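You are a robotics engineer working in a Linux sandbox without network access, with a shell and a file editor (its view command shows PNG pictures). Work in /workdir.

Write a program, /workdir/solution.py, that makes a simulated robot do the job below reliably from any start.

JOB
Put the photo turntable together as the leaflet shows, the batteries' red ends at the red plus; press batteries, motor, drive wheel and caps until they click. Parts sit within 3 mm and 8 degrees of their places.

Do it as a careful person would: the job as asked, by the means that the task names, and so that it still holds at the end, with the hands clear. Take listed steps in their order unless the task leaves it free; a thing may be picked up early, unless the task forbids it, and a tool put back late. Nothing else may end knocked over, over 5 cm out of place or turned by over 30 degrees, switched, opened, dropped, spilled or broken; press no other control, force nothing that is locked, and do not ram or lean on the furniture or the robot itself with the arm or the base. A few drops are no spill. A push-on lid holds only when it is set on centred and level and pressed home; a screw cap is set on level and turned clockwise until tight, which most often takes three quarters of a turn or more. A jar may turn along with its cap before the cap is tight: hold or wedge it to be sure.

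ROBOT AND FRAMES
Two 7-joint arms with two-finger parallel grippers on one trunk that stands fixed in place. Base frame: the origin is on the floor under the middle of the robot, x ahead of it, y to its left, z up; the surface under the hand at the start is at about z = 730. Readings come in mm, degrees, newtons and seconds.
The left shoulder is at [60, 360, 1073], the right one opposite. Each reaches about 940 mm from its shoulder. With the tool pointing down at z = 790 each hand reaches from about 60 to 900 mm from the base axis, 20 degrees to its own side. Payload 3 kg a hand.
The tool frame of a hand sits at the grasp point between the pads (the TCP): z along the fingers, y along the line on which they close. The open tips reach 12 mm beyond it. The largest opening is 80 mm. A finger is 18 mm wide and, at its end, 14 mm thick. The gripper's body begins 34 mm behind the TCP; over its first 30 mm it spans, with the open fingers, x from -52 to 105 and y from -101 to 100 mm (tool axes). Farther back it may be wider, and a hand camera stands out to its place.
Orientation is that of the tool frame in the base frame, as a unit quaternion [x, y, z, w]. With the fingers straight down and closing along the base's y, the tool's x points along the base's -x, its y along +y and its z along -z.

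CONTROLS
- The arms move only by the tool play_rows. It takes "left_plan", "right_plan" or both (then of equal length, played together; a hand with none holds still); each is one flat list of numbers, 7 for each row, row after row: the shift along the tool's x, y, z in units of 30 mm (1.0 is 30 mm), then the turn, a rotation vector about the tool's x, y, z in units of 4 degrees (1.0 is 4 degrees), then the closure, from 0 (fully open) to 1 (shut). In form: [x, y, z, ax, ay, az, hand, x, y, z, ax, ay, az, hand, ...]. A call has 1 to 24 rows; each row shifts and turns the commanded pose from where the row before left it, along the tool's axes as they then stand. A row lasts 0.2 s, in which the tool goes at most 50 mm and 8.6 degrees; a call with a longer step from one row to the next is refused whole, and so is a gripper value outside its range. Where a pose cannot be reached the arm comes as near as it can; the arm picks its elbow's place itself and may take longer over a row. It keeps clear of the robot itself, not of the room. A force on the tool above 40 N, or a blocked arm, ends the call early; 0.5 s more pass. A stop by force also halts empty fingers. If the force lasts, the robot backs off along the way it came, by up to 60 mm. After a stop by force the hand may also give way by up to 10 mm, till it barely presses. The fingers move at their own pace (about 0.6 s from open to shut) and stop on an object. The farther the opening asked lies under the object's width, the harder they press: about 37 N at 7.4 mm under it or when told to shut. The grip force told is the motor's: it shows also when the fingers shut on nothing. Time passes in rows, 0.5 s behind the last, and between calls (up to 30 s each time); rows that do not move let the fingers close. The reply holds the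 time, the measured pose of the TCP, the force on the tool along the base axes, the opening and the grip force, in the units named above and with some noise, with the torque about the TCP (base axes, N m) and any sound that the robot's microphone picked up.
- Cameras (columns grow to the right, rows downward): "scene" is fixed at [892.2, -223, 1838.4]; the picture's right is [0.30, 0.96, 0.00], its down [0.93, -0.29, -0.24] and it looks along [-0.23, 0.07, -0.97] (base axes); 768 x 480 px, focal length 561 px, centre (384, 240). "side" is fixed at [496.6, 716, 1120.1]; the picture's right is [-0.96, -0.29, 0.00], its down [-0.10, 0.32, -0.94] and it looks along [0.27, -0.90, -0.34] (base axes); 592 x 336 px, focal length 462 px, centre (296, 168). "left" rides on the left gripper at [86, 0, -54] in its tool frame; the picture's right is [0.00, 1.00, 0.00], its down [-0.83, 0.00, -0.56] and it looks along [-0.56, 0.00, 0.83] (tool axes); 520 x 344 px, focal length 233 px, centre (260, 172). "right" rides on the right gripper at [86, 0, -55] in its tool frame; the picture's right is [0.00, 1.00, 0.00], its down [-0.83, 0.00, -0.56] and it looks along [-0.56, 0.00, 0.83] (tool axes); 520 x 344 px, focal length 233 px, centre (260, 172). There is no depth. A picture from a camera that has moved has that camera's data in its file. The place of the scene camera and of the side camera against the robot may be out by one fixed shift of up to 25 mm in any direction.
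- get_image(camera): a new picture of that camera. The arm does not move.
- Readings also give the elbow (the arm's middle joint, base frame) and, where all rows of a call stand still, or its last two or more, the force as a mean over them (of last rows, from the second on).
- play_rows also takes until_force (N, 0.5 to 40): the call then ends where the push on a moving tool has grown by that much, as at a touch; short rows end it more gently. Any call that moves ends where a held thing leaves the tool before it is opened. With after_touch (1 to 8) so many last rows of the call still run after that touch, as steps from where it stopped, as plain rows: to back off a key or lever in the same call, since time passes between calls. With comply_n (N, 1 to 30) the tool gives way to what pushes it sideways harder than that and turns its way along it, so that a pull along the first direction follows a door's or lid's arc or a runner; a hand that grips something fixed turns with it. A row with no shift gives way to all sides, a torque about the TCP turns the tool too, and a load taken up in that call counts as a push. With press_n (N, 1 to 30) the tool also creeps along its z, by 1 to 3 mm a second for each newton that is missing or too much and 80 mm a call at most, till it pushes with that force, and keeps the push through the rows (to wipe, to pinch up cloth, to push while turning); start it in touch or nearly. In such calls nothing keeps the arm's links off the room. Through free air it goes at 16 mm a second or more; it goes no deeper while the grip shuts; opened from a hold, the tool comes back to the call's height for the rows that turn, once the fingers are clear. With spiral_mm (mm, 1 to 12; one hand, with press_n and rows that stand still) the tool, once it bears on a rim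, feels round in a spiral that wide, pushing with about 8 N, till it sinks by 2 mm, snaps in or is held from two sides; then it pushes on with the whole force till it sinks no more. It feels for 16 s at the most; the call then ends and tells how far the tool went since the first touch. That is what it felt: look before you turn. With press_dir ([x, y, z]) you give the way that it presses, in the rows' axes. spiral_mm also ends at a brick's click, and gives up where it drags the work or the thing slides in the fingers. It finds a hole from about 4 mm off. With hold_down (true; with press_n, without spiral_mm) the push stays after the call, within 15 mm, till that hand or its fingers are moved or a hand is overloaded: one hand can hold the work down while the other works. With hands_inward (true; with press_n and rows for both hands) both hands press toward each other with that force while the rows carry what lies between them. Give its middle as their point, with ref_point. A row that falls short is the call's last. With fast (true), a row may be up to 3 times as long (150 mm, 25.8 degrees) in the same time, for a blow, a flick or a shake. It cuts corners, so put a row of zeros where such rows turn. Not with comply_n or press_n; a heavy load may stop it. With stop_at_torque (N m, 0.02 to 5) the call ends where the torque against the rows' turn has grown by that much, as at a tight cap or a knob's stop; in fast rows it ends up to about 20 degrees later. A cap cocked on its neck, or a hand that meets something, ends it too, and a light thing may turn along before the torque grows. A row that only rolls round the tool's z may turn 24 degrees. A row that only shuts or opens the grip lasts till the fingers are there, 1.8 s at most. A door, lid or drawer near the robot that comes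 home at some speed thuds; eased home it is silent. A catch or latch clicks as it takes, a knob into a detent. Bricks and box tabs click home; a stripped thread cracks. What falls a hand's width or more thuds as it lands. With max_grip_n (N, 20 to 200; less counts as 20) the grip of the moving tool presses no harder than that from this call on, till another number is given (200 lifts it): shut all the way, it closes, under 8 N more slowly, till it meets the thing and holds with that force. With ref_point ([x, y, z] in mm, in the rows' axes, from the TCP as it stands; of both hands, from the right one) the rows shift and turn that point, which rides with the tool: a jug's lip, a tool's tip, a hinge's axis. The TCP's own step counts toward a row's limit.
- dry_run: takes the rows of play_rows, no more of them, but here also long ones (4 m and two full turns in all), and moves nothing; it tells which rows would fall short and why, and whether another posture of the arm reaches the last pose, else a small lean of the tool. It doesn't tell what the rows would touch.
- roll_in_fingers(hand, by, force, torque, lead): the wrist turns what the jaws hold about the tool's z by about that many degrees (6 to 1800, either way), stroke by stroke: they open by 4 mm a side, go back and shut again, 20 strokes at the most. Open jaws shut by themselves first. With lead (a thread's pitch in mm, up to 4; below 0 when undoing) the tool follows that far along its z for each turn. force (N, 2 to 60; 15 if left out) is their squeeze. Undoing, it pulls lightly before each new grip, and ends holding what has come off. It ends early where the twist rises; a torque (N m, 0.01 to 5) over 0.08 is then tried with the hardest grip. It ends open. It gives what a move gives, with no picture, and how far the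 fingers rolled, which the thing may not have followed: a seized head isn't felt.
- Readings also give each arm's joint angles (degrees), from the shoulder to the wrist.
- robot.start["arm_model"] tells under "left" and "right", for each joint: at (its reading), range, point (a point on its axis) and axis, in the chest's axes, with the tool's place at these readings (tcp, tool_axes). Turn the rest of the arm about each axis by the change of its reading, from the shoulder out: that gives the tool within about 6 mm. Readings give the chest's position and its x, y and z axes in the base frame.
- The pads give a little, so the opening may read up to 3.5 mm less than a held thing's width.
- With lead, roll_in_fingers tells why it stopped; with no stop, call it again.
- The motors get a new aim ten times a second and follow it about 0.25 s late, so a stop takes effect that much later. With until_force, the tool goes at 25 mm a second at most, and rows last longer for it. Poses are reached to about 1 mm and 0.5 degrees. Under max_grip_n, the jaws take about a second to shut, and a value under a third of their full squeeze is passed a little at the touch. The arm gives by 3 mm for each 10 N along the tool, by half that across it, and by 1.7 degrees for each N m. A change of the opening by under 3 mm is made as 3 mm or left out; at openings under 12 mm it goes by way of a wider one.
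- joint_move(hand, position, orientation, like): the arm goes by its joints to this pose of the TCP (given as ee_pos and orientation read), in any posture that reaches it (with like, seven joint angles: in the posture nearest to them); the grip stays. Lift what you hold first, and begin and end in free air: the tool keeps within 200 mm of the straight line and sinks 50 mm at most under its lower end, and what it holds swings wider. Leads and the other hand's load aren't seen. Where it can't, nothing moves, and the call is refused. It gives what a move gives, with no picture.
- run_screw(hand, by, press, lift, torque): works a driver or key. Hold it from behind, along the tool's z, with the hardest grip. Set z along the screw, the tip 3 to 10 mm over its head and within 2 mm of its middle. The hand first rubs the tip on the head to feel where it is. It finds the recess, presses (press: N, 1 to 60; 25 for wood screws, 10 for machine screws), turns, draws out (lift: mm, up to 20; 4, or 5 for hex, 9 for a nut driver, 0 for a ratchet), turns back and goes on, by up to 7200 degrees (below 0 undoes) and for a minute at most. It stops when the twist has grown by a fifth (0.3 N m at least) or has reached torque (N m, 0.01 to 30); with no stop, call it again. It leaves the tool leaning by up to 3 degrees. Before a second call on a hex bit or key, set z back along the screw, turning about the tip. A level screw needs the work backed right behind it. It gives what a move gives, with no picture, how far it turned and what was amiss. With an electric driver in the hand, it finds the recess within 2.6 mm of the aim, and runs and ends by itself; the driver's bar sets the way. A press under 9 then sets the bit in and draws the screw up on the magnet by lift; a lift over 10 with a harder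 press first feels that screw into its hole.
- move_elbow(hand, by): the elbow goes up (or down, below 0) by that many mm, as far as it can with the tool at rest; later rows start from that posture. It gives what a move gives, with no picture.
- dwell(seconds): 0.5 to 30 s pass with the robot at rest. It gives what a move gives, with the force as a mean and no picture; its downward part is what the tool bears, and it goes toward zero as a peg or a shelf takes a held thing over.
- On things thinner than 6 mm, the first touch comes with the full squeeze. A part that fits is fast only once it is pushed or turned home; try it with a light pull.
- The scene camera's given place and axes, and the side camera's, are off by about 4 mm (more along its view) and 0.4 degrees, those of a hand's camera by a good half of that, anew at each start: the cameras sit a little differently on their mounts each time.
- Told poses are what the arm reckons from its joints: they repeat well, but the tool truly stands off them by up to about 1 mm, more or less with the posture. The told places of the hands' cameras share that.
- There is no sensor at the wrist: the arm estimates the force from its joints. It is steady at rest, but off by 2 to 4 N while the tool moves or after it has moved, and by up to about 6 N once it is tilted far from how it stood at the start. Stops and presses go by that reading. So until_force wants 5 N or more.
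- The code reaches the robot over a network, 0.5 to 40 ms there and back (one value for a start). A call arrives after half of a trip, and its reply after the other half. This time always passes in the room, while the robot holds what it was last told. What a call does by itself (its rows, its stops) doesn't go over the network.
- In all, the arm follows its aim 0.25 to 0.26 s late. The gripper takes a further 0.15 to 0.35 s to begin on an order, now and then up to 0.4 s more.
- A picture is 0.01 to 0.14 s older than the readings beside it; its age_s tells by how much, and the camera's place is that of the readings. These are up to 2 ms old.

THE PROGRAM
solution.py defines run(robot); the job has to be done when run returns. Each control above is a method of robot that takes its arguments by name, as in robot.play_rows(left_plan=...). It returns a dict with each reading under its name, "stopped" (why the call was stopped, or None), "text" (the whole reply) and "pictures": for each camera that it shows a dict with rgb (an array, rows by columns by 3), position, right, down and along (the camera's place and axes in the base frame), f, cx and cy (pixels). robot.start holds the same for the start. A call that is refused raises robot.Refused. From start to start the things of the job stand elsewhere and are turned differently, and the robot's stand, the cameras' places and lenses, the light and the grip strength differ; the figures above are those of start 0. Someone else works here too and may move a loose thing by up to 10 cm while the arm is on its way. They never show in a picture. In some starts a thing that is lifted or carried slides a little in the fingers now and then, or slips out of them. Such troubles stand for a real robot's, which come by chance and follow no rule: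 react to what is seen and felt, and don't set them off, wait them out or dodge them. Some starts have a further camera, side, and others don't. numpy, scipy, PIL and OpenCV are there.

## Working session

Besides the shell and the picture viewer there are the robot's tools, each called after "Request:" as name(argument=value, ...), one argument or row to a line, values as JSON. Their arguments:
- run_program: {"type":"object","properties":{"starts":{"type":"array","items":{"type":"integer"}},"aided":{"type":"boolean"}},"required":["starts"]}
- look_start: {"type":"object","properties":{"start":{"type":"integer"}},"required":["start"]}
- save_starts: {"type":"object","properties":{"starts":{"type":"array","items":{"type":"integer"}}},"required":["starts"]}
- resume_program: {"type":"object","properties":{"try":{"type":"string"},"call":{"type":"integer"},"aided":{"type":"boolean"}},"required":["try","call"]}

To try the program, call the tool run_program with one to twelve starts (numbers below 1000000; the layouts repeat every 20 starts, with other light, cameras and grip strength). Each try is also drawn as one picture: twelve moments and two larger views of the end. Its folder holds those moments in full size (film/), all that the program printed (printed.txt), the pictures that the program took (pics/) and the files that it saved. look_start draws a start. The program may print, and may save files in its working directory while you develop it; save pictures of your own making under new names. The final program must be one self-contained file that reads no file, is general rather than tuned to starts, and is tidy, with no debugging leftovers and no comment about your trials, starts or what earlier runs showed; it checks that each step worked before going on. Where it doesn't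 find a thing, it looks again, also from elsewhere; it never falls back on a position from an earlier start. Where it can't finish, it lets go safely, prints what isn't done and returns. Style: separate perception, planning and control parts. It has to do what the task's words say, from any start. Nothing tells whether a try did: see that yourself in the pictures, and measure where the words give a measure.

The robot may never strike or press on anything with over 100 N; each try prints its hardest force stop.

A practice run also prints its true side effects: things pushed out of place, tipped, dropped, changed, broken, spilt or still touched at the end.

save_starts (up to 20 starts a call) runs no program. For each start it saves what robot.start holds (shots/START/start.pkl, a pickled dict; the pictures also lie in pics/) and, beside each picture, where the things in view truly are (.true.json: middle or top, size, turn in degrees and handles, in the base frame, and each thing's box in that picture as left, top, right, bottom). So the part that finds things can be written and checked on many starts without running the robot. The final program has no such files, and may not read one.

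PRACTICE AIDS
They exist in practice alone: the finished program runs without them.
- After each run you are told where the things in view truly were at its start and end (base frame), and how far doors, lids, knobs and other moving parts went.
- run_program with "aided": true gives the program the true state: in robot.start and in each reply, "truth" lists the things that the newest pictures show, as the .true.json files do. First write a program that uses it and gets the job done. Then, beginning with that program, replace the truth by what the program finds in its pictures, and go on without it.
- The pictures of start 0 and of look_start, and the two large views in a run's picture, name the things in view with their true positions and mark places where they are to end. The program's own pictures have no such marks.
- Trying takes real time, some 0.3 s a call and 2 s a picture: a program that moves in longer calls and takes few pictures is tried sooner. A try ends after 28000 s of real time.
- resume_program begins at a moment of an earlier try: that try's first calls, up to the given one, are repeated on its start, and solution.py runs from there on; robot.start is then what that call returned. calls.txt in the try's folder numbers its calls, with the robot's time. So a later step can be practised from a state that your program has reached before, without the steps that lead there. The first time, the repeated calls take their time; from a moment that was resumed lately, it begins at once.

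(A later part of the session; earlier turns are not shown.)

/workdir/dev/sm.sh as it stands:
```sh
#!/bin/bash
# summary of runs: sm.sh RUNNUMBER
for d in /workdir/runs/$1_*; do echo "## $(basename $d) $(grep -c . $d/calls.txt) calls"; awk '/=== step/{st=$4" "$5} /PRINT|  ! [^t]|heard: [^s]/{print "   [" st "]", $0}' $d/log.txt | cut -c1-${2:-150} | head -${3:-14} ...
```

Request:
run_program(
  starts=[412,413,414,415,416,417,418,419,420,421,422,423],
  aided=true,
)

```text
start 412: the program ran to its end; ended at 641 s after 490 calls; force stops 0; side effects: none; picture: runs/034_start412/film.png
truly, at the start (base frame, mm): turntable base middle [779.0, -250.0, 759.0], turned -90.0 degrees; roller middle [653.0, -406.0, 747.0], turned -90.0 degrees; roller middle [654.0, -458.0, 747.0], turned -90.0 degrees; roller middle [654.0, -510.0, 747.0], turned -90.0 degrees; roller middle [654.0, -562.0, 747.0], turned -90.0 degrees; roller middle [655.0, -614.0, 747.0], turned -90.0 degrees; roller middle [655.0, -666.0, 747.0], turned -90.0 degrees; circuit board middle [688.0, -5.0, 742.0], turned -91.0 degrees; brass bush middle [725.0, -410.0, 746.0], turned -90.0 degrees; thrust bearing middle [725.0, -475.0, 744.0], turned -90.0 degrees; carrier wheel middle [816.0, -614.0, 745.0], turned -112.0 degrees; platter ring middle [823.0, 102.0, 749.0], turned -91.0 degrees; battery middle [689.0, 150.0, 742.0], turned -91.0 degrees; battery middle [688.0, 70.0, 742.0], turned -91.0 degrees; motor middle [790.0, -410.0, 748.0], turned -90.0 degrees; drive wheel middle [790.0, -475.0, 739.0], turned -90.0 degrees
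truly, at the end (base frame, mm): turntable base middle [740.0, -248.0, 759.0], turned -90.0 degrees; roller middle [821.0, -284.0, 759.0], turned 150.0 degrees; roller middle [822.0, -213.0, 759.0], turned -151.0 degrees; roller middle [761.0, -177.0, 759.0], turned -90.0 degrees; roller middle [699.0, -284.0, 759.0], turned -151.0 degrees; roller middle [700.0, -212.0, 759.0], turned 150.0 degrees; roller middle [760.0, -320.0, 759.0], turned -90.0 degrees; circuit board middle [760.0, -210.0, 752.0], turned -89.0 degrees; brass bush middle [761.0, -249.0, 753.0], turned -45.0 degrees; thrust bearing middle [760.0, -248.0, 767.0], turned 0.0 degrees; carrier wheel middle [761.0, -248.0, 772.0], turned -90.0 degrees; platter ring middle [761.0, -249.0, 785.0], turned -106.0 degrees; battery middle [729.0, -248.0, 753.0], turned -90.0 degrees; battery middle [793.0, -249.0, 753.0], turned -90.0 degrees; motor middle [760.0, -284.0, 755.0], turned -90.0 degrees; drive wheel middle [760.0, -284.0, 765.0], turned 0.0 degrees
The turntable is put together.

start 413: the program ran to its end; ended at 718 s after 508 calls; force stops 0; side effects: none; picture: runs/034_start413/film.png
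truly, at the start (base frame, mm): turntable base middle [785.0, -200.0, 759.0], turned -90.0 degrees; roller middle [637.0, -371.0, 747.0], turned -86.0 degrees; roller middle [641.0, -423.0, 747.0], turned -86.0 degrees; roller middle [644.0, -475.0, 747.0], turned -86.0 degrees; roller middle [648.0, -526.0, 747.0], turned -86.0 degrees; roller middle [652.0, -578.0, 747.0], turned -86.0 degrees; roller middle [655.0, -630.0, 747.0], turned -86.0 degrees; circuit board middle [698.0, 51.0, 742.0], turned -91.0 degrees; brass bush middle [709.0, -371.0, 746.0], turned -86.0 degrees; thrust bearing middle [713.0, -436.0, 744.0], turned -86.0 degrees; carrier wheel middle [824.0, -571.0, 745.0], turned -90.0 degrees; platter ring middle [833.0, 159.0, 749.0], turned -91.0 degrees; battery middle [699.0, 206.0, 742.0], turned -91.0 degrees; battery middle [698.0, 126.0, 742.0], turned -91.0 degrees; motor middle [773.0, -366.0, 748.0], turned -86.0 degrees; drive wheel middle [775.0, -455.0, 739.0], turned -105.0 degrees
truly, at the end (base frame, mm): turntable base middle [730.0, -197.0, 759.0], turned -89.0 degrees; roller middle [749.0, -126.0, 759.0], turned -89.0 degrees; roller middle [812.0, -159.0, 759.0], turned -149.0 degrees; roller middle [813.0, -231.0, 759.0], turned 151.0 degrees; roller middle [689.0, -163.0, 759.0], turned 151.0 degrees; roller middle [690.0, -234.0, 759.0], turned -149.0 degrees; roller middle [753.0, -268.0, 759.0], turned -89.0 degrees; circuit board middle [750.0, -159.0, 752.0], turned -89.0 degrees; brass bush middle [751.0, -197.0, 753.0], turned -40.0 degrees; thrust bearing middle [751.0, -196.0, 767.0], turned 5.0 degrees; carrier wheel middle [752.0, -197.0, 772.0], turned -89.0 degrees; platter ring middle [751.0, -197.0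, 785.0], turned 165.0 degrees; battery middle [783.0, -196.0, 753.0], turned -89.0 degrees; battery middle [719.0, -198.0, 753.0], turned -89.0 degrees; motor middle [752.0, -233.0, 755.0], turned -79.0 degrees; drive wheel middle [752.0, -233.0, 765.0], turned -15.0 degrees
The turntable is put together.

start 414: the program ran to its end; ended at 665 s after 490 calls; force stops 0; side effects: none; picture: runs/034_start414/film.png
truly, at the start (base frame, mm): turntable base middle [785.0, -200.0, 759.0], turned -90.0 degrees; roller middle [659.0, -358.0, 747.0], turned -88.0 degrees; roller middle [661.0, -410.0, 747.0], turned -88.0 degrees; roller middle [663.0, -461.0, 747.0], turned -88.0 degrees; roller middle [665.0, -513.0, 747.0], turned -88.0 degrees; roller middle [667.0, -565.0, 747.0], turned -88.0 degrees; roller middle [669.0, -617.0, 747.0], turned -88.0 degrees; circuit board middle [687.0, 43.0, 742.0], turned -92.0 degrees; brass bush middle [731.0, -360.0, 746.0], turned -88.0 degrees; thrust bearing middle [733.0, -425.0, 744.0], turned -88.0 degrees; carrier wheel middle [834.0, -582.0, 745.0], turned 19.0 degrees; platter ring middle [824.0, 148.0, 749.0], turned -92.0 degrees; battery middle [691.0, 198.0, 742.0], turned -92.0 degrees; battery middle [688.0, 118.0, 742.0], turned -92.0 degrees; motor middle [796.0, -357.0, 748.0], turned -88.0 degrees; drive wheel middle [798.0, -422.0, 739.0], turned -88.0 degrees
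truly, at the end (base frame, mm): turntable base middle [731.0, -198.0, 759.0], turned -91.0 degrees; roller middle [812.0, -235.0, 759.0], turned 150.0 degrees; roller middle [814.0, -163.0, 759.0], turned -151.0 degrees; roller middle [753.0, -128.0, 759.0], turned -91.0 degrees; roller middle [751.0, -269.0, 759.0], turned -91.0 degrees; roller middle [690.0, -233.0, 759.0], turned -151.0 degrees; roller middle [691.0, -162.0, 759.0], turned 149.0 degrees; circuit board middle [752.0, -161.0, 752.0], turned -90.0 degrees; brass bush middle [752.0, -199.0, 753.0], turned -134.0 degrees; thrust bearing middle [752.0, -199.0, 767.0], turned 1.0 degrees; carrier wheel middle [751.0, -198.0, 772.0], turned 30.0 degrees; platter ring middle [751.0, -198.0, 785.0], turned -93.0 degrees; battery middle [720.0, -198.0, 753.0], turned -91.0 degrees; battery middle [784.0, -199.0, 753.0], turned -91.0 degrees; motor middle [751.0, -235.0, 755.0], turned -89.0 degrees; drive wheel middle [751.0, -235.0, 765.0], turned 1.0 degrees
The turntable is put together.

start 415: the program ran to its end; ended at 847 s after 599 calls; force stops 0; side effects: none; picture: runs/034_start415/film.png
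truly, at the start (base frame, mm): turntable base middle [785.0, -200.0, 759.0], turned -90.0 degrees; roller middle [669.0, -348.0, 747.0], turned -94.0 degrees; roller middle [665.0, -400.0, 747.0], turned -94.0 degrees; roller middle [661.0, -452.0, 747.0], turned -94.0 degrees; roller middle [658.0, -504.0, 747.0], turned -94.0 degrees; roller middle [654.0, -556.0, 747.0], turned -94.0 degrees; roller middle [651.0, -608.0, 747.0], turned -94.0 degrees; circuit board middle [683.0, 46.0, 742.0], turned -94.0 degrees; brass bush middle [739.0, -358.0, 746.0], turned -94.0 degrees; thrust bearing middle [735.0, -423.0, 744.0], turned -94.0 degrees; carrier wheel middle [815.0, -582.0, 745.0], turned 22.0 degrees; platter ring middle [843.0, 135.0, 749.0], turned 89.0 degrees; battery middle [692.0, 201.0, 742.0], turned -94.0 degrees; battery middle [686.0, 121.0, 742.0], turned -94.0 degrees; motor middle [804.0, -363.0, 748.0], turned -94.0 degrees; drive wheel middle [800.0, -428.0, 739.0], turned -94.0 degrees
truly, at the end (base frame, mm): turntable base middle [731.0, -203.0, 759.0], turned -93.0 degrees; roller middle [756.0, -134.0, 759.0], turned -93.0 degrees; roller middle [747.0, -276.0, 759.0], turned -93.0 degrees; roller middle [815.0, -173.0, 759.0], turned -154.0 degrees; roller middle [810.0, -244.0, 759.0], turned 146.0 degrees; roller middle [692.0, -165.0, 759.0], turned 147.0 degrees; roller middle [688.0, -236.0, 759.0], turned -153.0 degrees; circuit board middle [754.0, -167.0, 752.0], turned -93.0 degrees; brass bush middle [751.0, -204.0, 753.0], turned -53.0 degrees; thrust bearing middle [752.0, -205.0, 767.0], turned -8.0 degrees; carrier wheel middle [751.0, -205.0, 772.0], turned 26.0 degrees; platter ring middle [751.0, -205.0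, 785.0], turned 25.0 degrees; battery middle [720.0, -203.0, 753.0], turned -93.0 degrees; battery middle [783.0, -206.0, 753.0], turned -94.0 degrees; motor middle [749.0, -240.0, 755.0], turned -98.0 degrees; drive wheel middle [749.0, -240.0, 765.0], turned -8.0 degrees
The turntable is put together.

start 416: the program ran to its end; ended at 657 s after 500 calls; force stops 0; side effects: none; picture: runs/034_start416/film.png
truly, at the start (base frame, mm): turntable base middle [782.0, -197.0, 759.0], turned -90.0 degrees; roller middle [652.0, -360.0, 747.0], turned -86.0 degrees; roller middle [656.0, -411.0, 747.0], turned -86.0 degrees; roller middle [659.0, -463.0, 747.0], turned -86.0 degrees; roller middle [663.0, -515.0, 747.0], turned -86.0 degrees; roller middle [667.0, -567.0, 747.0], turned -86.0 degrees; roller middle [671.0, -619.0, 747.0], turned -86.0 degrees; circuit board middle [670.0, 40.0, 742.0], turned -90.0 degrees; brass bush middle [724.0, -359.0, 746.0], turned -86.0 degrees; thrust bearing middle [728.0, -424.0, 744.0], turned -86.0 degrees; carrier wheel middle [838.0, -582.0, 745.0], turned -45.0 degrees; platter ring middle [842.0, 156.0, 749.0], turned -42.0 degrees; battery middle [668.0, 195.0, 742.0], turned -90.0 degrees; battery middle [668.0, 115.0, 742.0], turned -90.0 degrees; motor middle [788.0, -355.0, 748.0], turned -86.0 degrees; drive wheel middle [793.0, -420.0, 739.0], turned -86.0 degrees
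truly, at the end (base frame, mm): turntable base middle [729.0, -198.0, 759.0], turned -91.0 degrees; roller middle [749.0, -269.0, 759.0], turned -91.0 degrees; roller middle [810.0, -234.0, 759.0], turned 150.0 degrees; roller middle [812.0, -163.0, 759.0], turned -151.0 degrees; roller middle [688.0, -233.0, 759.0], turned -150.0 degrees; roller middle [688.0, -162.0, 759.0], turned 150.0 degrees; circuit board middle [750.0, -160.0, 752.0], turned -90.0 degrees; brass bush middle [750.0, -198.0, 753.0], turned -41.0 degrees; thrust bearing middle [750.0, -198.0, 767.0], turned 3.0 degrees; carrier wheel middle [750.0, -198.0, 772.0], turned 29.0 degrees; platter ring middle [751.0, -198.0, 785.0], turned -57.0 degrees; battery middle [782.0, -199.0, 753.0], turned -90.0 degrees; battery middle [718.0, -198.0, 753.0], turned -90.0 degrees; motor middle [749.0, -234.0, 755.0], turned -87.0 degrees; drive wheel middle [749.0, -234.0, 765.0], turned 4.0 degrees; centre cap middle [750.0, -198.0, 789.0], turned -104.0 degrees
The turntable is put together.

start 417: the program ran to its end; ended at 644 s after 488 calls; force stops 0; side effects: none; picture: runs/034_start417/film.png
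truly, at the start (base frame, mm): turntable base middle [790.0, -255.0, 759.0], turned -87.0 degrees; roller middle [669.0, -405.0, 747.0], turned -90.0 degrees; roller middle [669.0, -457.0, 747.0], turned -90.0 degrees; roller middle [669.0, -509.0, 747.0], turned -90.0 degrees; roller middle [669.0, -561.0, 747.0], turned -90.0 degrees; roller middle [669.0, -613.0, 747.0], turned -90.0 degrees; roller middle [669.0, -665.0, 747.0], turned -90.0 degrees; circuit board middle [681.0, 3.0, 742.0], turned -93.0 degrees; brass bush middle [740.0, -410.0, 746.0], turned -90.0 degrees; thrust bearing middle [740.0, -475.0, 744.0], turned -90.0 degrees; carrier wheel middle [805.0, -603.0, 745.0], turned -90.0 degrees; platter ring middle [820.0, 105.0, 749.0], turned -93.0 degrees; battery middle [688.0, 157.0, 742.0], turned -93.0 degrees; battery middle [684.0, 78.0, 742.0], turned -93.0 degrees; motor middle [805.0, -410.0, 748.0], turned -90.0 degrees; drive wheel middle [854.0, -475.0, 739.0], turned 127.0 degrees
truly, at the end (base frame, mm): turntable base middle [742.0, -252.0, 759.0], turned -86.0 degrees; roller middle [758.0, -180.0, 759.0], turned -86.0 degrees; roller middle [821.0, -211.0, 759.0], turned -147.0 degrees; roller middle [768.0, -322.0, 759.0], turned -87.0 degrees; roller middle [699.0, -220.0, 759.0], turned 154.0 degrees; roller middle [704.0, -291.0, 759.0], turned -146.0 degrees; roller middle [826.0, -281.0, 759.0], turned 154.0 degrees; circuit board middle [761.0, -213.0, 752.0], turned -86.0 degrees; brass bush middle [763.0, -250.0, 753.0], turned -41.0 degrees; thrust bearing middle [764.0, -250.0, 767.0], turned -11.0 degrees; carrier wheel middle [763.0, -250.0, 772.0], turned -86.0 degrees; platter ring middle [764.0, -250.0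, 785.0], turned -90.0 degrees; battery middle [731.0, -253.0, 753.0], turned -86.0 degrees; battery middle [795.0, -248.0, 753.0], turned -86.0 degrees; motor middle [766.0, -286.0, 755.0], turned -86.0 degrees; drive wheel middle [766.0, -286.0, 765.0], turned 176.0 degrees
The turntable is put together.

start 418: the program ran to its end; ended at 893 s after 618 calls; force stops 0; side effects: none; picture: runs/034_start418/film.png
truly, at the start (base frame, mm): turntable base middle [785.0, -200.0, 759.0], turned -90.0 degrees; roller middle [669.0, -355.0, 747.0], turned -90.0 degrees; roller middle [669.0, -407.0, 747.0], turned -90.0 degrees; roller middle [669.0, -459.0, 747.0], turned -90.0 degrees; roller middle [669.0, -511.0, 747.0], turned -90.0 degrees; roller middle [669.0, -563.0, 747.0], turned -90.0 degrees; roller middle [669.0, -615.0, 747.0], turned -90.0 degrees; circuit board middle [670.0, 40.0, 742.0], turned -90.0 degrees; brass bush middle [740.0, -360.0, 746.0], turned -90.0 degrees; thrust bearing middle [740.0, -425.0, 744.0], turned -90.0 degrees; carrier wheel middle [805.0, -553.0, 745.0], turned -90.0 degrees; platter ring middle [793.0, 117.0, 748.0], turned 86.0 degrees; battery middle [668.0, 195.0, 742.0], turned -90.0 degrees; battery middle [668.0, 115.0, 742.0], turned -90.0 degrees; motor middle [805.0, -360.0, 748.0], turned -90.0 degrees; drive wheel middle [805.0, -425.0, 739.0], turned -90.0 degrees
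truly, at the end (base frame, mm): turntable base middle [730.0, -200.0, 759.0], turned -90.0 degrees; roller middle [751.0, -129.0, 759.0], turned -91.0 degrees; roller middle [751.0, -271.0, 759.0], turned -90.0 degrees; roller middle [688.0, -235.0, 759.0], turned -150.0 degrees; circuit board middle [751.0, -161.0, 752.0], turned -90.0 degrees; brass bush middle [750.0, -200.0, 753.0], turned -45.0 degrees; thrust bearing middle [751.0, -200.0, 767.0], turned 9.0 degrees; carrier wheel middle [751.0, -200.0, 772.0], turned -90.0 degrees; platter ring middle [751.0, -200.0, 785.0], turned 101.0 degrees; battery middle [719.0, -200.0, 753.0], turned -90.0 degrees; battery middle [783.0, -200.0, 754.0], turned -90.0 degrees; motor middle [751.0, -236.0, 755.0], turned -90.0 degrees; drive wheel middle [751.0, -236.0, 765.0], turned 0.0 degrees; centre cap middle [751.0, -200.0, 789.0], turned -105.0 degrees; speed knob middle [639.0, -179.0, 749.0], turned -90.0 degrees; power cap middle [639.0, -221.0, 749.0], turned -74.0 degrees
The turntable is put together.

start 419: the program ran to its end; ended at 647 s after 491 calls; force stops 0; side effects: none; picture: runs/034_start419/film.png
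truly, at the start (base frame, mm): turntable base middle [790.0, -205.0, 759.0], turned -91.0 degrees; roller middle [669.0, -355.0, 747.0], turned -90.0 degrees; roller middle [669.0, -407.0, 747.0], turned -90.0 degrees; roller middle [669.0, -459.0, 747.0], turned -90.0 degrees; roller middle [669.0, -511.0, 747.0], turned -90.0 degrees; roller middle [669.0, -563.0, 747.0], turned -90.0 degrees; roller middle [669.0, -615.0, 747.0], turned -90.0 degrees; circuit board middle [670.0, 40.0, 742.0], turned -90.0 degrees; brass bush middle [740.0, -360.0, 746.0], turned -90.0 degrees; thrust bearing middle [740.0, -425.0, 744.0], turned -90.0 degrees; carrier wheel middle [805.0, -553.0, 745.0], turned -90.0 degrees; platter ring middle [834.0, 157.0, 749.0], turned 163.0 degrees; battery middle [668.0, 195.0, 742.0], turned -90.0 degrees; battery middle [668.0, 115.0, 742.0], turned -90.0 degrees; motor middle [805.0, -360.0, 748.0], turned -90.0 degrees; drive wheel middle [805.0, -425.0, 739.0], turned -90.0 degrees
truly, at the end (base frame, mm): turntable base middle [731.0, -201.0, 759.0], turned -91.0 degrees; roller middle [813.0, -237.0, 759.0], turned 149.0 degrees; roller middle [690.0, -165.0, 759.0], turned 150.0 degrees; roller middle [814.0, -166.0, 759.0], turned -151.0 degrees; roller middle [753.0, -130.0, 759.0], turned -90.0 degrees; roller middle [690.0, -237.0, 759.0], turned -150.0 degrees; roller middle [751.0, -272.0, 759.0], turned -91.0 degrees; circuit board middle [753.0, -164.0, 752.0], turned -91.0 degrees; brass bush middle [752.0, -202.0, 753.0], turned -45.0 degrees; thrust bearing middle [752.0, -201.0, 767.0], turned 0.0 degrees; carrier wheel middle [752.0, -201.0, 772.0], turned -91.0 degrees; platter ring middle [752.0, -201.0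, 785.0], turned 148.0 degrees; battery middle [720.0, -201.0, 753.0], turned -90.0 degrees; battery middle [784.0, -202.0, 753.0], turned -91.0 degrees; motor middle [751.0, -237.0, 755.0], turned -91.0 degrees; drive wheel middle [751.0, -237.0, 765.0], turned 0.0 degrees
The turntable is put together.

start 420: the program ran to its end; ended at 699 s after 504 calls; force stops 0; side effects: none; picture: runs/034_start420/film.png
truly, at the start (base frame, mm): turntable base middle [791.0, -207.0, 759.0], turned -91.0 degrees; roller middle [669.0, -355.0, 747.0], turned -90.0 degrees; roller middle [669.0, -407.0, 747.0], turned -90.0 degrees; roller middle [669.0, -459.0, 747.0], turned -90.0 degrees; roller middle [669.0, -511.0, 747.0], turned -90.0 degrees; roller middle [669.0, -563.0, 747.0], turned -90.0 degrees; roller middle [669.0, -615.0, 747.0], turned -90.0 degrees; circuit board middle [691.0, 55.0, 742.0], turned -91.0 degrees; brass bush middle [740.0, -360.0, 746.0], turned -90.0 degrees; thrust bearing middle [740.0, -425.0, 744.0], turned -90.0 degrees; carrier wheel middle [805.0, -553.0, 745.0], turned -90.0 degrees; platter ring middle [826.0, 163.0, 749.0], turned -91.0 degrees; battery middle [692.0, 210.0, 742.0], turned -91.0 degrees; battery middle [691.0, 130.0, 742.0], turned -91.0 degrees; motor middle [805.0, -360.0, 748.0], turned -90.0 degrees; drive wheel middle [817.0, -431.0, 739.0], turned 5.0 degrees
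truly, at the end (base frame, mm): turntable base middle [730.0, -210.0, 759.0], turned -93.0 degrees; roller middle [747.0, -282.0, 759.0], turned -93.0 degrees; roller middle [810.0, -249.0, 759.0], turned 147.0 degrees; roller middle [815.0, -179.0, 759.0], turned -153.0 degrees; roller middle [755.0, -140.0, 759.0], turned -93.0 degrees; roller middle [687.0, -243.0, 759.0], turned -153.0 degrees; roller middle [691.0, -172.0, 759.0], turned 147.0 degrees; circuit board middle [753.0, -173.0, 752.0], turned -93.0 degrees; brass bush middle [751.0, -210.0, 753.0], turned -48.0 degrees; thrust bearing middle [751.0, -210.0, 767.0], turned -3.0 degrees; carrier wheel middle [751.0, -211.0, 772.0], turned -93.0 degrees; platter ring middle [751.0, -211.0, 785.0], turned 177.0 degrees; battery middle [719.0, -209.0, 753.0], turned -93.0 degrees; battery middle [783.0, -212.0, 753.0], turned -93.0 degrees; motor middle [749.0, -247.0, 755.0], turned -43.0 degrees; drive wheel middle [749.0, -247.0, 765.0], turned 92.0 degrees
The turntable is put together.

start 421: the program ran to its end; ended at 654 s after 489 calls; force stops 0; side effects: none; picture: runs/034_start421/film.png
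truly, at the start (base frame, mm): turntable base middle [795.0, -205.0, 759.0], turned -90.0 degrees; roller middle [667.0, -357.0, 747.0], turned -93.0 degrees; roller middle [665.0, -409.0, 747.0], turned -93.0 degrees; roller middle [662.0, -461.0, 747.0], turned -93.0 degrees; roller middle [659.0, -512.0, 747.0], turned -93.0 degrees; roller middle [656.0, -564.0, 747.0], turned -93.0 degrees; roller middle [653.0, -616.0, 747.0], turned -93.0 degrees; circuit board middle [686.0, 44.0, 742.0], turned -92.0 degrees; brass bush middle [739.0, -366.0, 746.0], turned -93.0 degrees; thrust bearing middle [735.0, -431.0, 744.0], turned -93.0 degrees; carrier wheel middle [811.0, -581.0, 745.0], turned 22.0 degrees; platter ring middle [824.0, 149.0, 749.0], turned -92.0 degrees; battery middle [691.0, 199.0, 742.0], turned -92.0 degrees; battery middle [688.0, 119.0, 742.0], turned -92.0 degrees; motor middle [803.0, -369.0, 748.0], turned -93.0 degrees; drive wheel middle [835.0, -428.0, 739.0], turned -57.0 degrees
truly, at the end (base frame, mm): turntable base middle [731.0, -203.0, 759.0], turned -89.0 degrees; roller middle [814.0, -237.0, 759.0], turned 151.0 degrees; roller middle [750.0, -132.0, 759.0], turned -89.0 degrees; roller middle [812.0, -166.0, 759.0], turned -148.0 degrees; roller middle [753.0, -273.0, 759.0], turned -89.0 degrees; roller middle [691.0, -240.0, 759.0], turned -149.0 degrees; roller middle [689.0, -169.0, 759.0], turned 151.0 degrees; circuit board middle [751.0, -164.0, 752.0], turned -89.0 degrees; brass bush middle [752.0, -203.0, 753.0], turned -137.0 degrees; thrust bearing middle [752.0, -203.0, 767.0], turned -2.0 degrees; carrier wheel middle [752.0, -203.0, 772.0], turned 31.0 degrees; platter ring middle [751.0, -203.0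, 785.0], turned -119.0 degrees; battery middle [720.0, -204.0, 753.0], turned -89.0 degrees; battery middle [784.0, -202.0, 753.0], turned -89.0 degrees; motor middle [753.0, -239.0, 755.0], turned -32.0 degrees; drive wheel middle [753.0, -239.0, 765.0], turned 34.0 degrees
The turntable is put together.

start 422: the program ran to its end; ended at 703 s after 528 calls; force stops 0; side effects: none; picture: runs/034_start422/film.png
truly, at the start (base frame, mm): turntable base middle [785.0, -200.0, 759.0], turned -90.0 degrees; roller middle [669.0, -355.0, 747.0], turned -90.0 degrees; roller middle [669.0, -407.0, 747.0], turned -90.0 degrees; roller middle [669.0, -459.0, 747.0], turned -90.0 degrees; roller middle [669.0, -511.0, 747.0], turned -90.0 degrees; roller middle [669.0, -563.0, 747.0], turned -90.0 degrees; roller middle [669.0, -615.0, 747.0], turned -90.0 degrees; circuit board middle [675.0, 44.0, 742.0], turned -92.0 degrees; brass bush middle [740.0, -360.0, 746.0], turned -90.0 degrees; thrust bearing middle [740.0, -425.0, 744.0], turned -90.0 degrees; carrier wheel middle [828.0, -557.0, 745.0], turned -74.0 degrees; platter ring middle [833.0, 157.0, 749.0], turned 81.0 degrees; battery middle [679.0, 199.0, 742.0], turned -92.0 degrees; battery middle [677.0, 119.0, 742.0], turned -92.0 degrees; motor middle [805.0, -360.0, 748.0], turned -90.0 degrees; drive wheel middle [843.0, -420.0, 739.0], turned 119.0 degrees
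truly, at the end (base frame, mm): turntable base middle [731.0, -201.0, 759.0], turned -92.0 degrees; roller middle [754.0, -130.0, 759.0], turned -93.0 degrees; roller middle [691.0, -164.0, 759.0], turned 147.0 degrees; roller middle [814.0, -168.0, 759.0], turned -152.0 degrees; roller middle [749.0, -273.0, 759.0], turned -93.0 degrees; roller middle [688.0, -235.0, 759.0], turned -152.0 degrees; roller middle [812.0, -240.0, 759.0], turned 148.0 degrees; circuit board middle [753.0, -163.0, 752.0], turned -92.0 degrees; brass bush middle [751.0, -202.0, 753.0], turned -47.0 degrees; thrust bearing middle [752.0, -201.0, 767.0], turned -2.0 degrees; carrier wheel middle [752.0, -202.0, 772.0], turned -91.0 degrees; platter ring middle [752.0, -201.0, 785.0], turned 64.0 degrees; battery middle [720.0, -200.0, 753.0], turned -92.0 degrees; battery middle [783.0, -203.0, 754.0], turned -92.0 degrees; motor middle [750.0, -238.0, 755.0], turned -92.0 degrees; drive wheel middle [750.0, -238.0, 765.0], turned -156.0 degrees
The turntable is put together.

start 423: the program ran to its end; ended at 659 s after 497 calls; force stops 0; side effects: none; picture: runs/034_start423/film.png
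truly, at the start (base frame, mm): turntable base middle [785.0, -200.0, 759.0], turned -90.0 degrees; roller middle [672.0, -351.0, 747.0], turned -91.0 degrees; roller middle [672.0, -403.0, 747.0], turned -91.0 degrees; roller middle [671.0, -455.0, 747.0], turned -91.0 degrees; roller middle [670.0, -507.0, 747.0], turned -91.0 degrees; roller middle [669.0, -559.0, 747.0], turned -91.0 degrees; roller middle [668.0, -611.0, 747.0], turned -91.0 degrees; circuit board middle [675.0, 57.0, 742.0], turned -92.0 degrees; brass bush middle [744.0, -357.0, 746.0], turned -91.0 degrees; thrust bearing middle [743.0, -422.0, 744.0], turned -91.0 degrees; carrier wheel middle [838.0, -588.0, 745.0], turned -133.0 degrees; platter ring middle [811.0, 162.0, 749.0], turned -92.0 degrees; battery middle [679.0, 212.0, 742.0], turned -92.0 degrees; battery middle [676.0, 132.0, 742.0], turned -92.0 degrees; motor middle [809.0, -358.0, 748.0], turned -91.0 degrees; drive wheel middle [808.0, -423.0, 739.0], turned -91.0 degrees
truly, at the end (base frame, mm): turntable base middle [727.0, -197.0, 759.0], turned -88.0 degrees; roller middle [750.0, -268.0, 759.0], turned -88.0 degrees; roller middle [808.0, -159.0, 759.0], turned -147.0 degrees; roller middle [688.0, -234.0, 759.0], turned -148.0 degrees; roller middle [684.0, -163.0, 759.0], turned 152.0 degrees; circuit board middle [746.0, -158.0, 752.0], turned -88.0 degrees; brass bush middle [747.0, -196.0, 753.0], turned -43.0 degrees; thrust bearing middle [748.0, -197.0, 767.0], turned 1.0 degrees; carrier wheel middle [748.0, -196.0, 772.0], turned -87.0 degrees; platter ring middle [748.0, -196.0, 785.0], turned -89.0 degrees; battery middle [716.0, -198.0, 753.0], turned -88.0 degrees; battery middle [780.0, -195.0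, 753.0], turned -88.0 degrees; motor middle [749.0, -232.0, 755.0], turned -89.0 degrees; drive wheel middle [749.0, -232.0, 765.0], turned 1.0 degrees; centre cap middle [748.0, -196.0, 788.0], turned -47.0 degrees; speed knob middle [635.0, -181.0, 749.0], turned -90.0 degrees
The turntable is put together.
```

```bash
cd /workdir && wc -l src/*.py && dev/sm.sh 034 | head -150
```

```text
  144 src/00_head.py
  347 src/10_kit.py
  648 src/20_perception.py
  289 src/30_planning.py
  152 src/40_control.py
  441 src/50_job.py
 2021 total
## 034_start412 490 calls
   [17 centre]  489 PRINT The turntable is put together.
## 034_start413 508 calls
   [2 motor]  114 PRINT Trying again, as the motor is not where it was
   [17 centre]  507 PRINT The turntable is put together.
## 034_start414 490 calls
   [17 centre]  489 PRINT The turntable is put together.
## 034_start415 599 calls
   [9 roller]  260 PRINT Trying again, as the roller is not where it was
   [10 roller]  336 PRINT Trying again, as the roller is not where it was
   [17 centre]  598 PRINT The turntable is put together.
## 034_start416 500 calls
   [10 roller]  277 PRINT Trying again, as the roller is not where it was
   [17 centre]  499 PRINT The turntable is put together.
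## 034_start417 488 calls
   [1 battery]   74 PRINT Trying again, as the battery is not where it was
   [17 centre]  487 PRINT The turntable is put together.
## 034_start418 618 calls
   [0 battery]   55    ! stopped in row 23 (right hand): the held thing left the tool; the commanded pose is now the measured one
   [0 battery]   55 PRINT Trying again, as the battery slipped out of the fingers
   [0 battery]   94 PRINT Trying again, as the fingers met something beside the battery
   [0 battery]  114 PRINT Trying again, as the fingers met something beside the battery
   [0 battery]  142 PRINT Trying again, as the battery may have settled anyhow
   [6 roller]  316 PRINT Trying again, as the roller has slid in the fingers
   [17 centre]  617 PRINT The turntable is put together.
## 034_start419 491 calls
   [17 centre]  490 PRINT The turntable is put together.
## 034_start420 504 calls
   [2 motor]  113 PRINT Trying again, as the motor is not where it was
   [17 centre]  503 PRINT The turntable is put together.
## 034_start421 489 calls
   [17 centre]  488 PRINT The turntable is put together.
## 034_start422 528 calls
   [14 grey]  370 PRINT Trying again, as the grey cap has slid in the fingers
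   [14 grey]  389 PRINT Trying again, as the grey cap has slid in the fingers
   [17 centre]  527 PRINT The turntable is put together.
## 034_start423 497 calls
   [17 centre]  496 PRINT The turntable is put together.
```

```bash
cd /workdir && cat dev/build.sh && cat dev/tidy.py && dev/build.sh final && wc solution.py
```

```text
#!/bin/bash
# build.sh final | build.sh dev [STOP_AT] [RESUME_RUN RESUME_STEP]
cd /workdir
if [ "$1" = final ]; then
  (cat src/00_head.py; for f in src/10_kit.py src/20_perception.py src/30_planning.py src/40_control.py; do echo; cat $f; [ $f != src/40_control.py ] && echo; done; cat src/50_job.py) | grep -v '# DEV$' | cat -s > /tmp/s.py
  python3 dev/tidy.py
else
  R=None; [ -n "$3" ] && R="('$3',$4)"
  (cat src/*.py dev/tail.py; echo "STOP_AT=${2:-99}; RESUME=$R; DROP_P=${DROP:-dict()}") > solution.py
fi
python3 -c "import ast;ast.parse(open('/workdir/solution.py').read())"
import re,ast
s=open('/tmp/s.py').read()
lines=s.split('\n'); out=[]
for l in lines:
    top = l.startswith(('def ','class ','@dataclass')) or (l.startswith('# ---') and not (out and out[-1].startswith('#')))
    if top and out and not out[-1].startswith(('@','#')):
        while out and out[-1]=='' : out.pop()
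        out+=['','']
    elif l and not l.startswith((' ','#',')',']','}')) and out and out[-1]=='':
        # top-level statement after a def/class body gets two blank lines
        k=len(out)-1
        while out[k]=='': k-=1
        j=k
        while j>=0 and (out[j].startswith(' ') or out[j]==''): j-=1
        if out[j].startswith(('def ','class ')):
            while out[-1]=='' : out.pop()
            out+=['','']
    out.append(l)
s='\n'.join(out).rstrip('\n')+'\n'
ast.parse(s)
open('/workdir/solution.py','w').write(s)
for i,l in enumerate(s.split('\n'),1):
    if len(l)>120: print('long',i,len(l))
    if re.search(r'\b(log|mark|checkpoint)\(',l): print('dev',i,l)
names=re.findall(r'^\s*(?:def|class) (\w+)|^([A-Z_]+) =',s,re.M)
for a,b in names:
    n=a or b
    if len(re.findall(r'\b'+n+r'\b',s))<2 and n not in('run','__init__'): print('unused',n)
long 921 122
long 1334 123
long 1626 122
long 1927 125
 1992 11225 95581 solution.py
```

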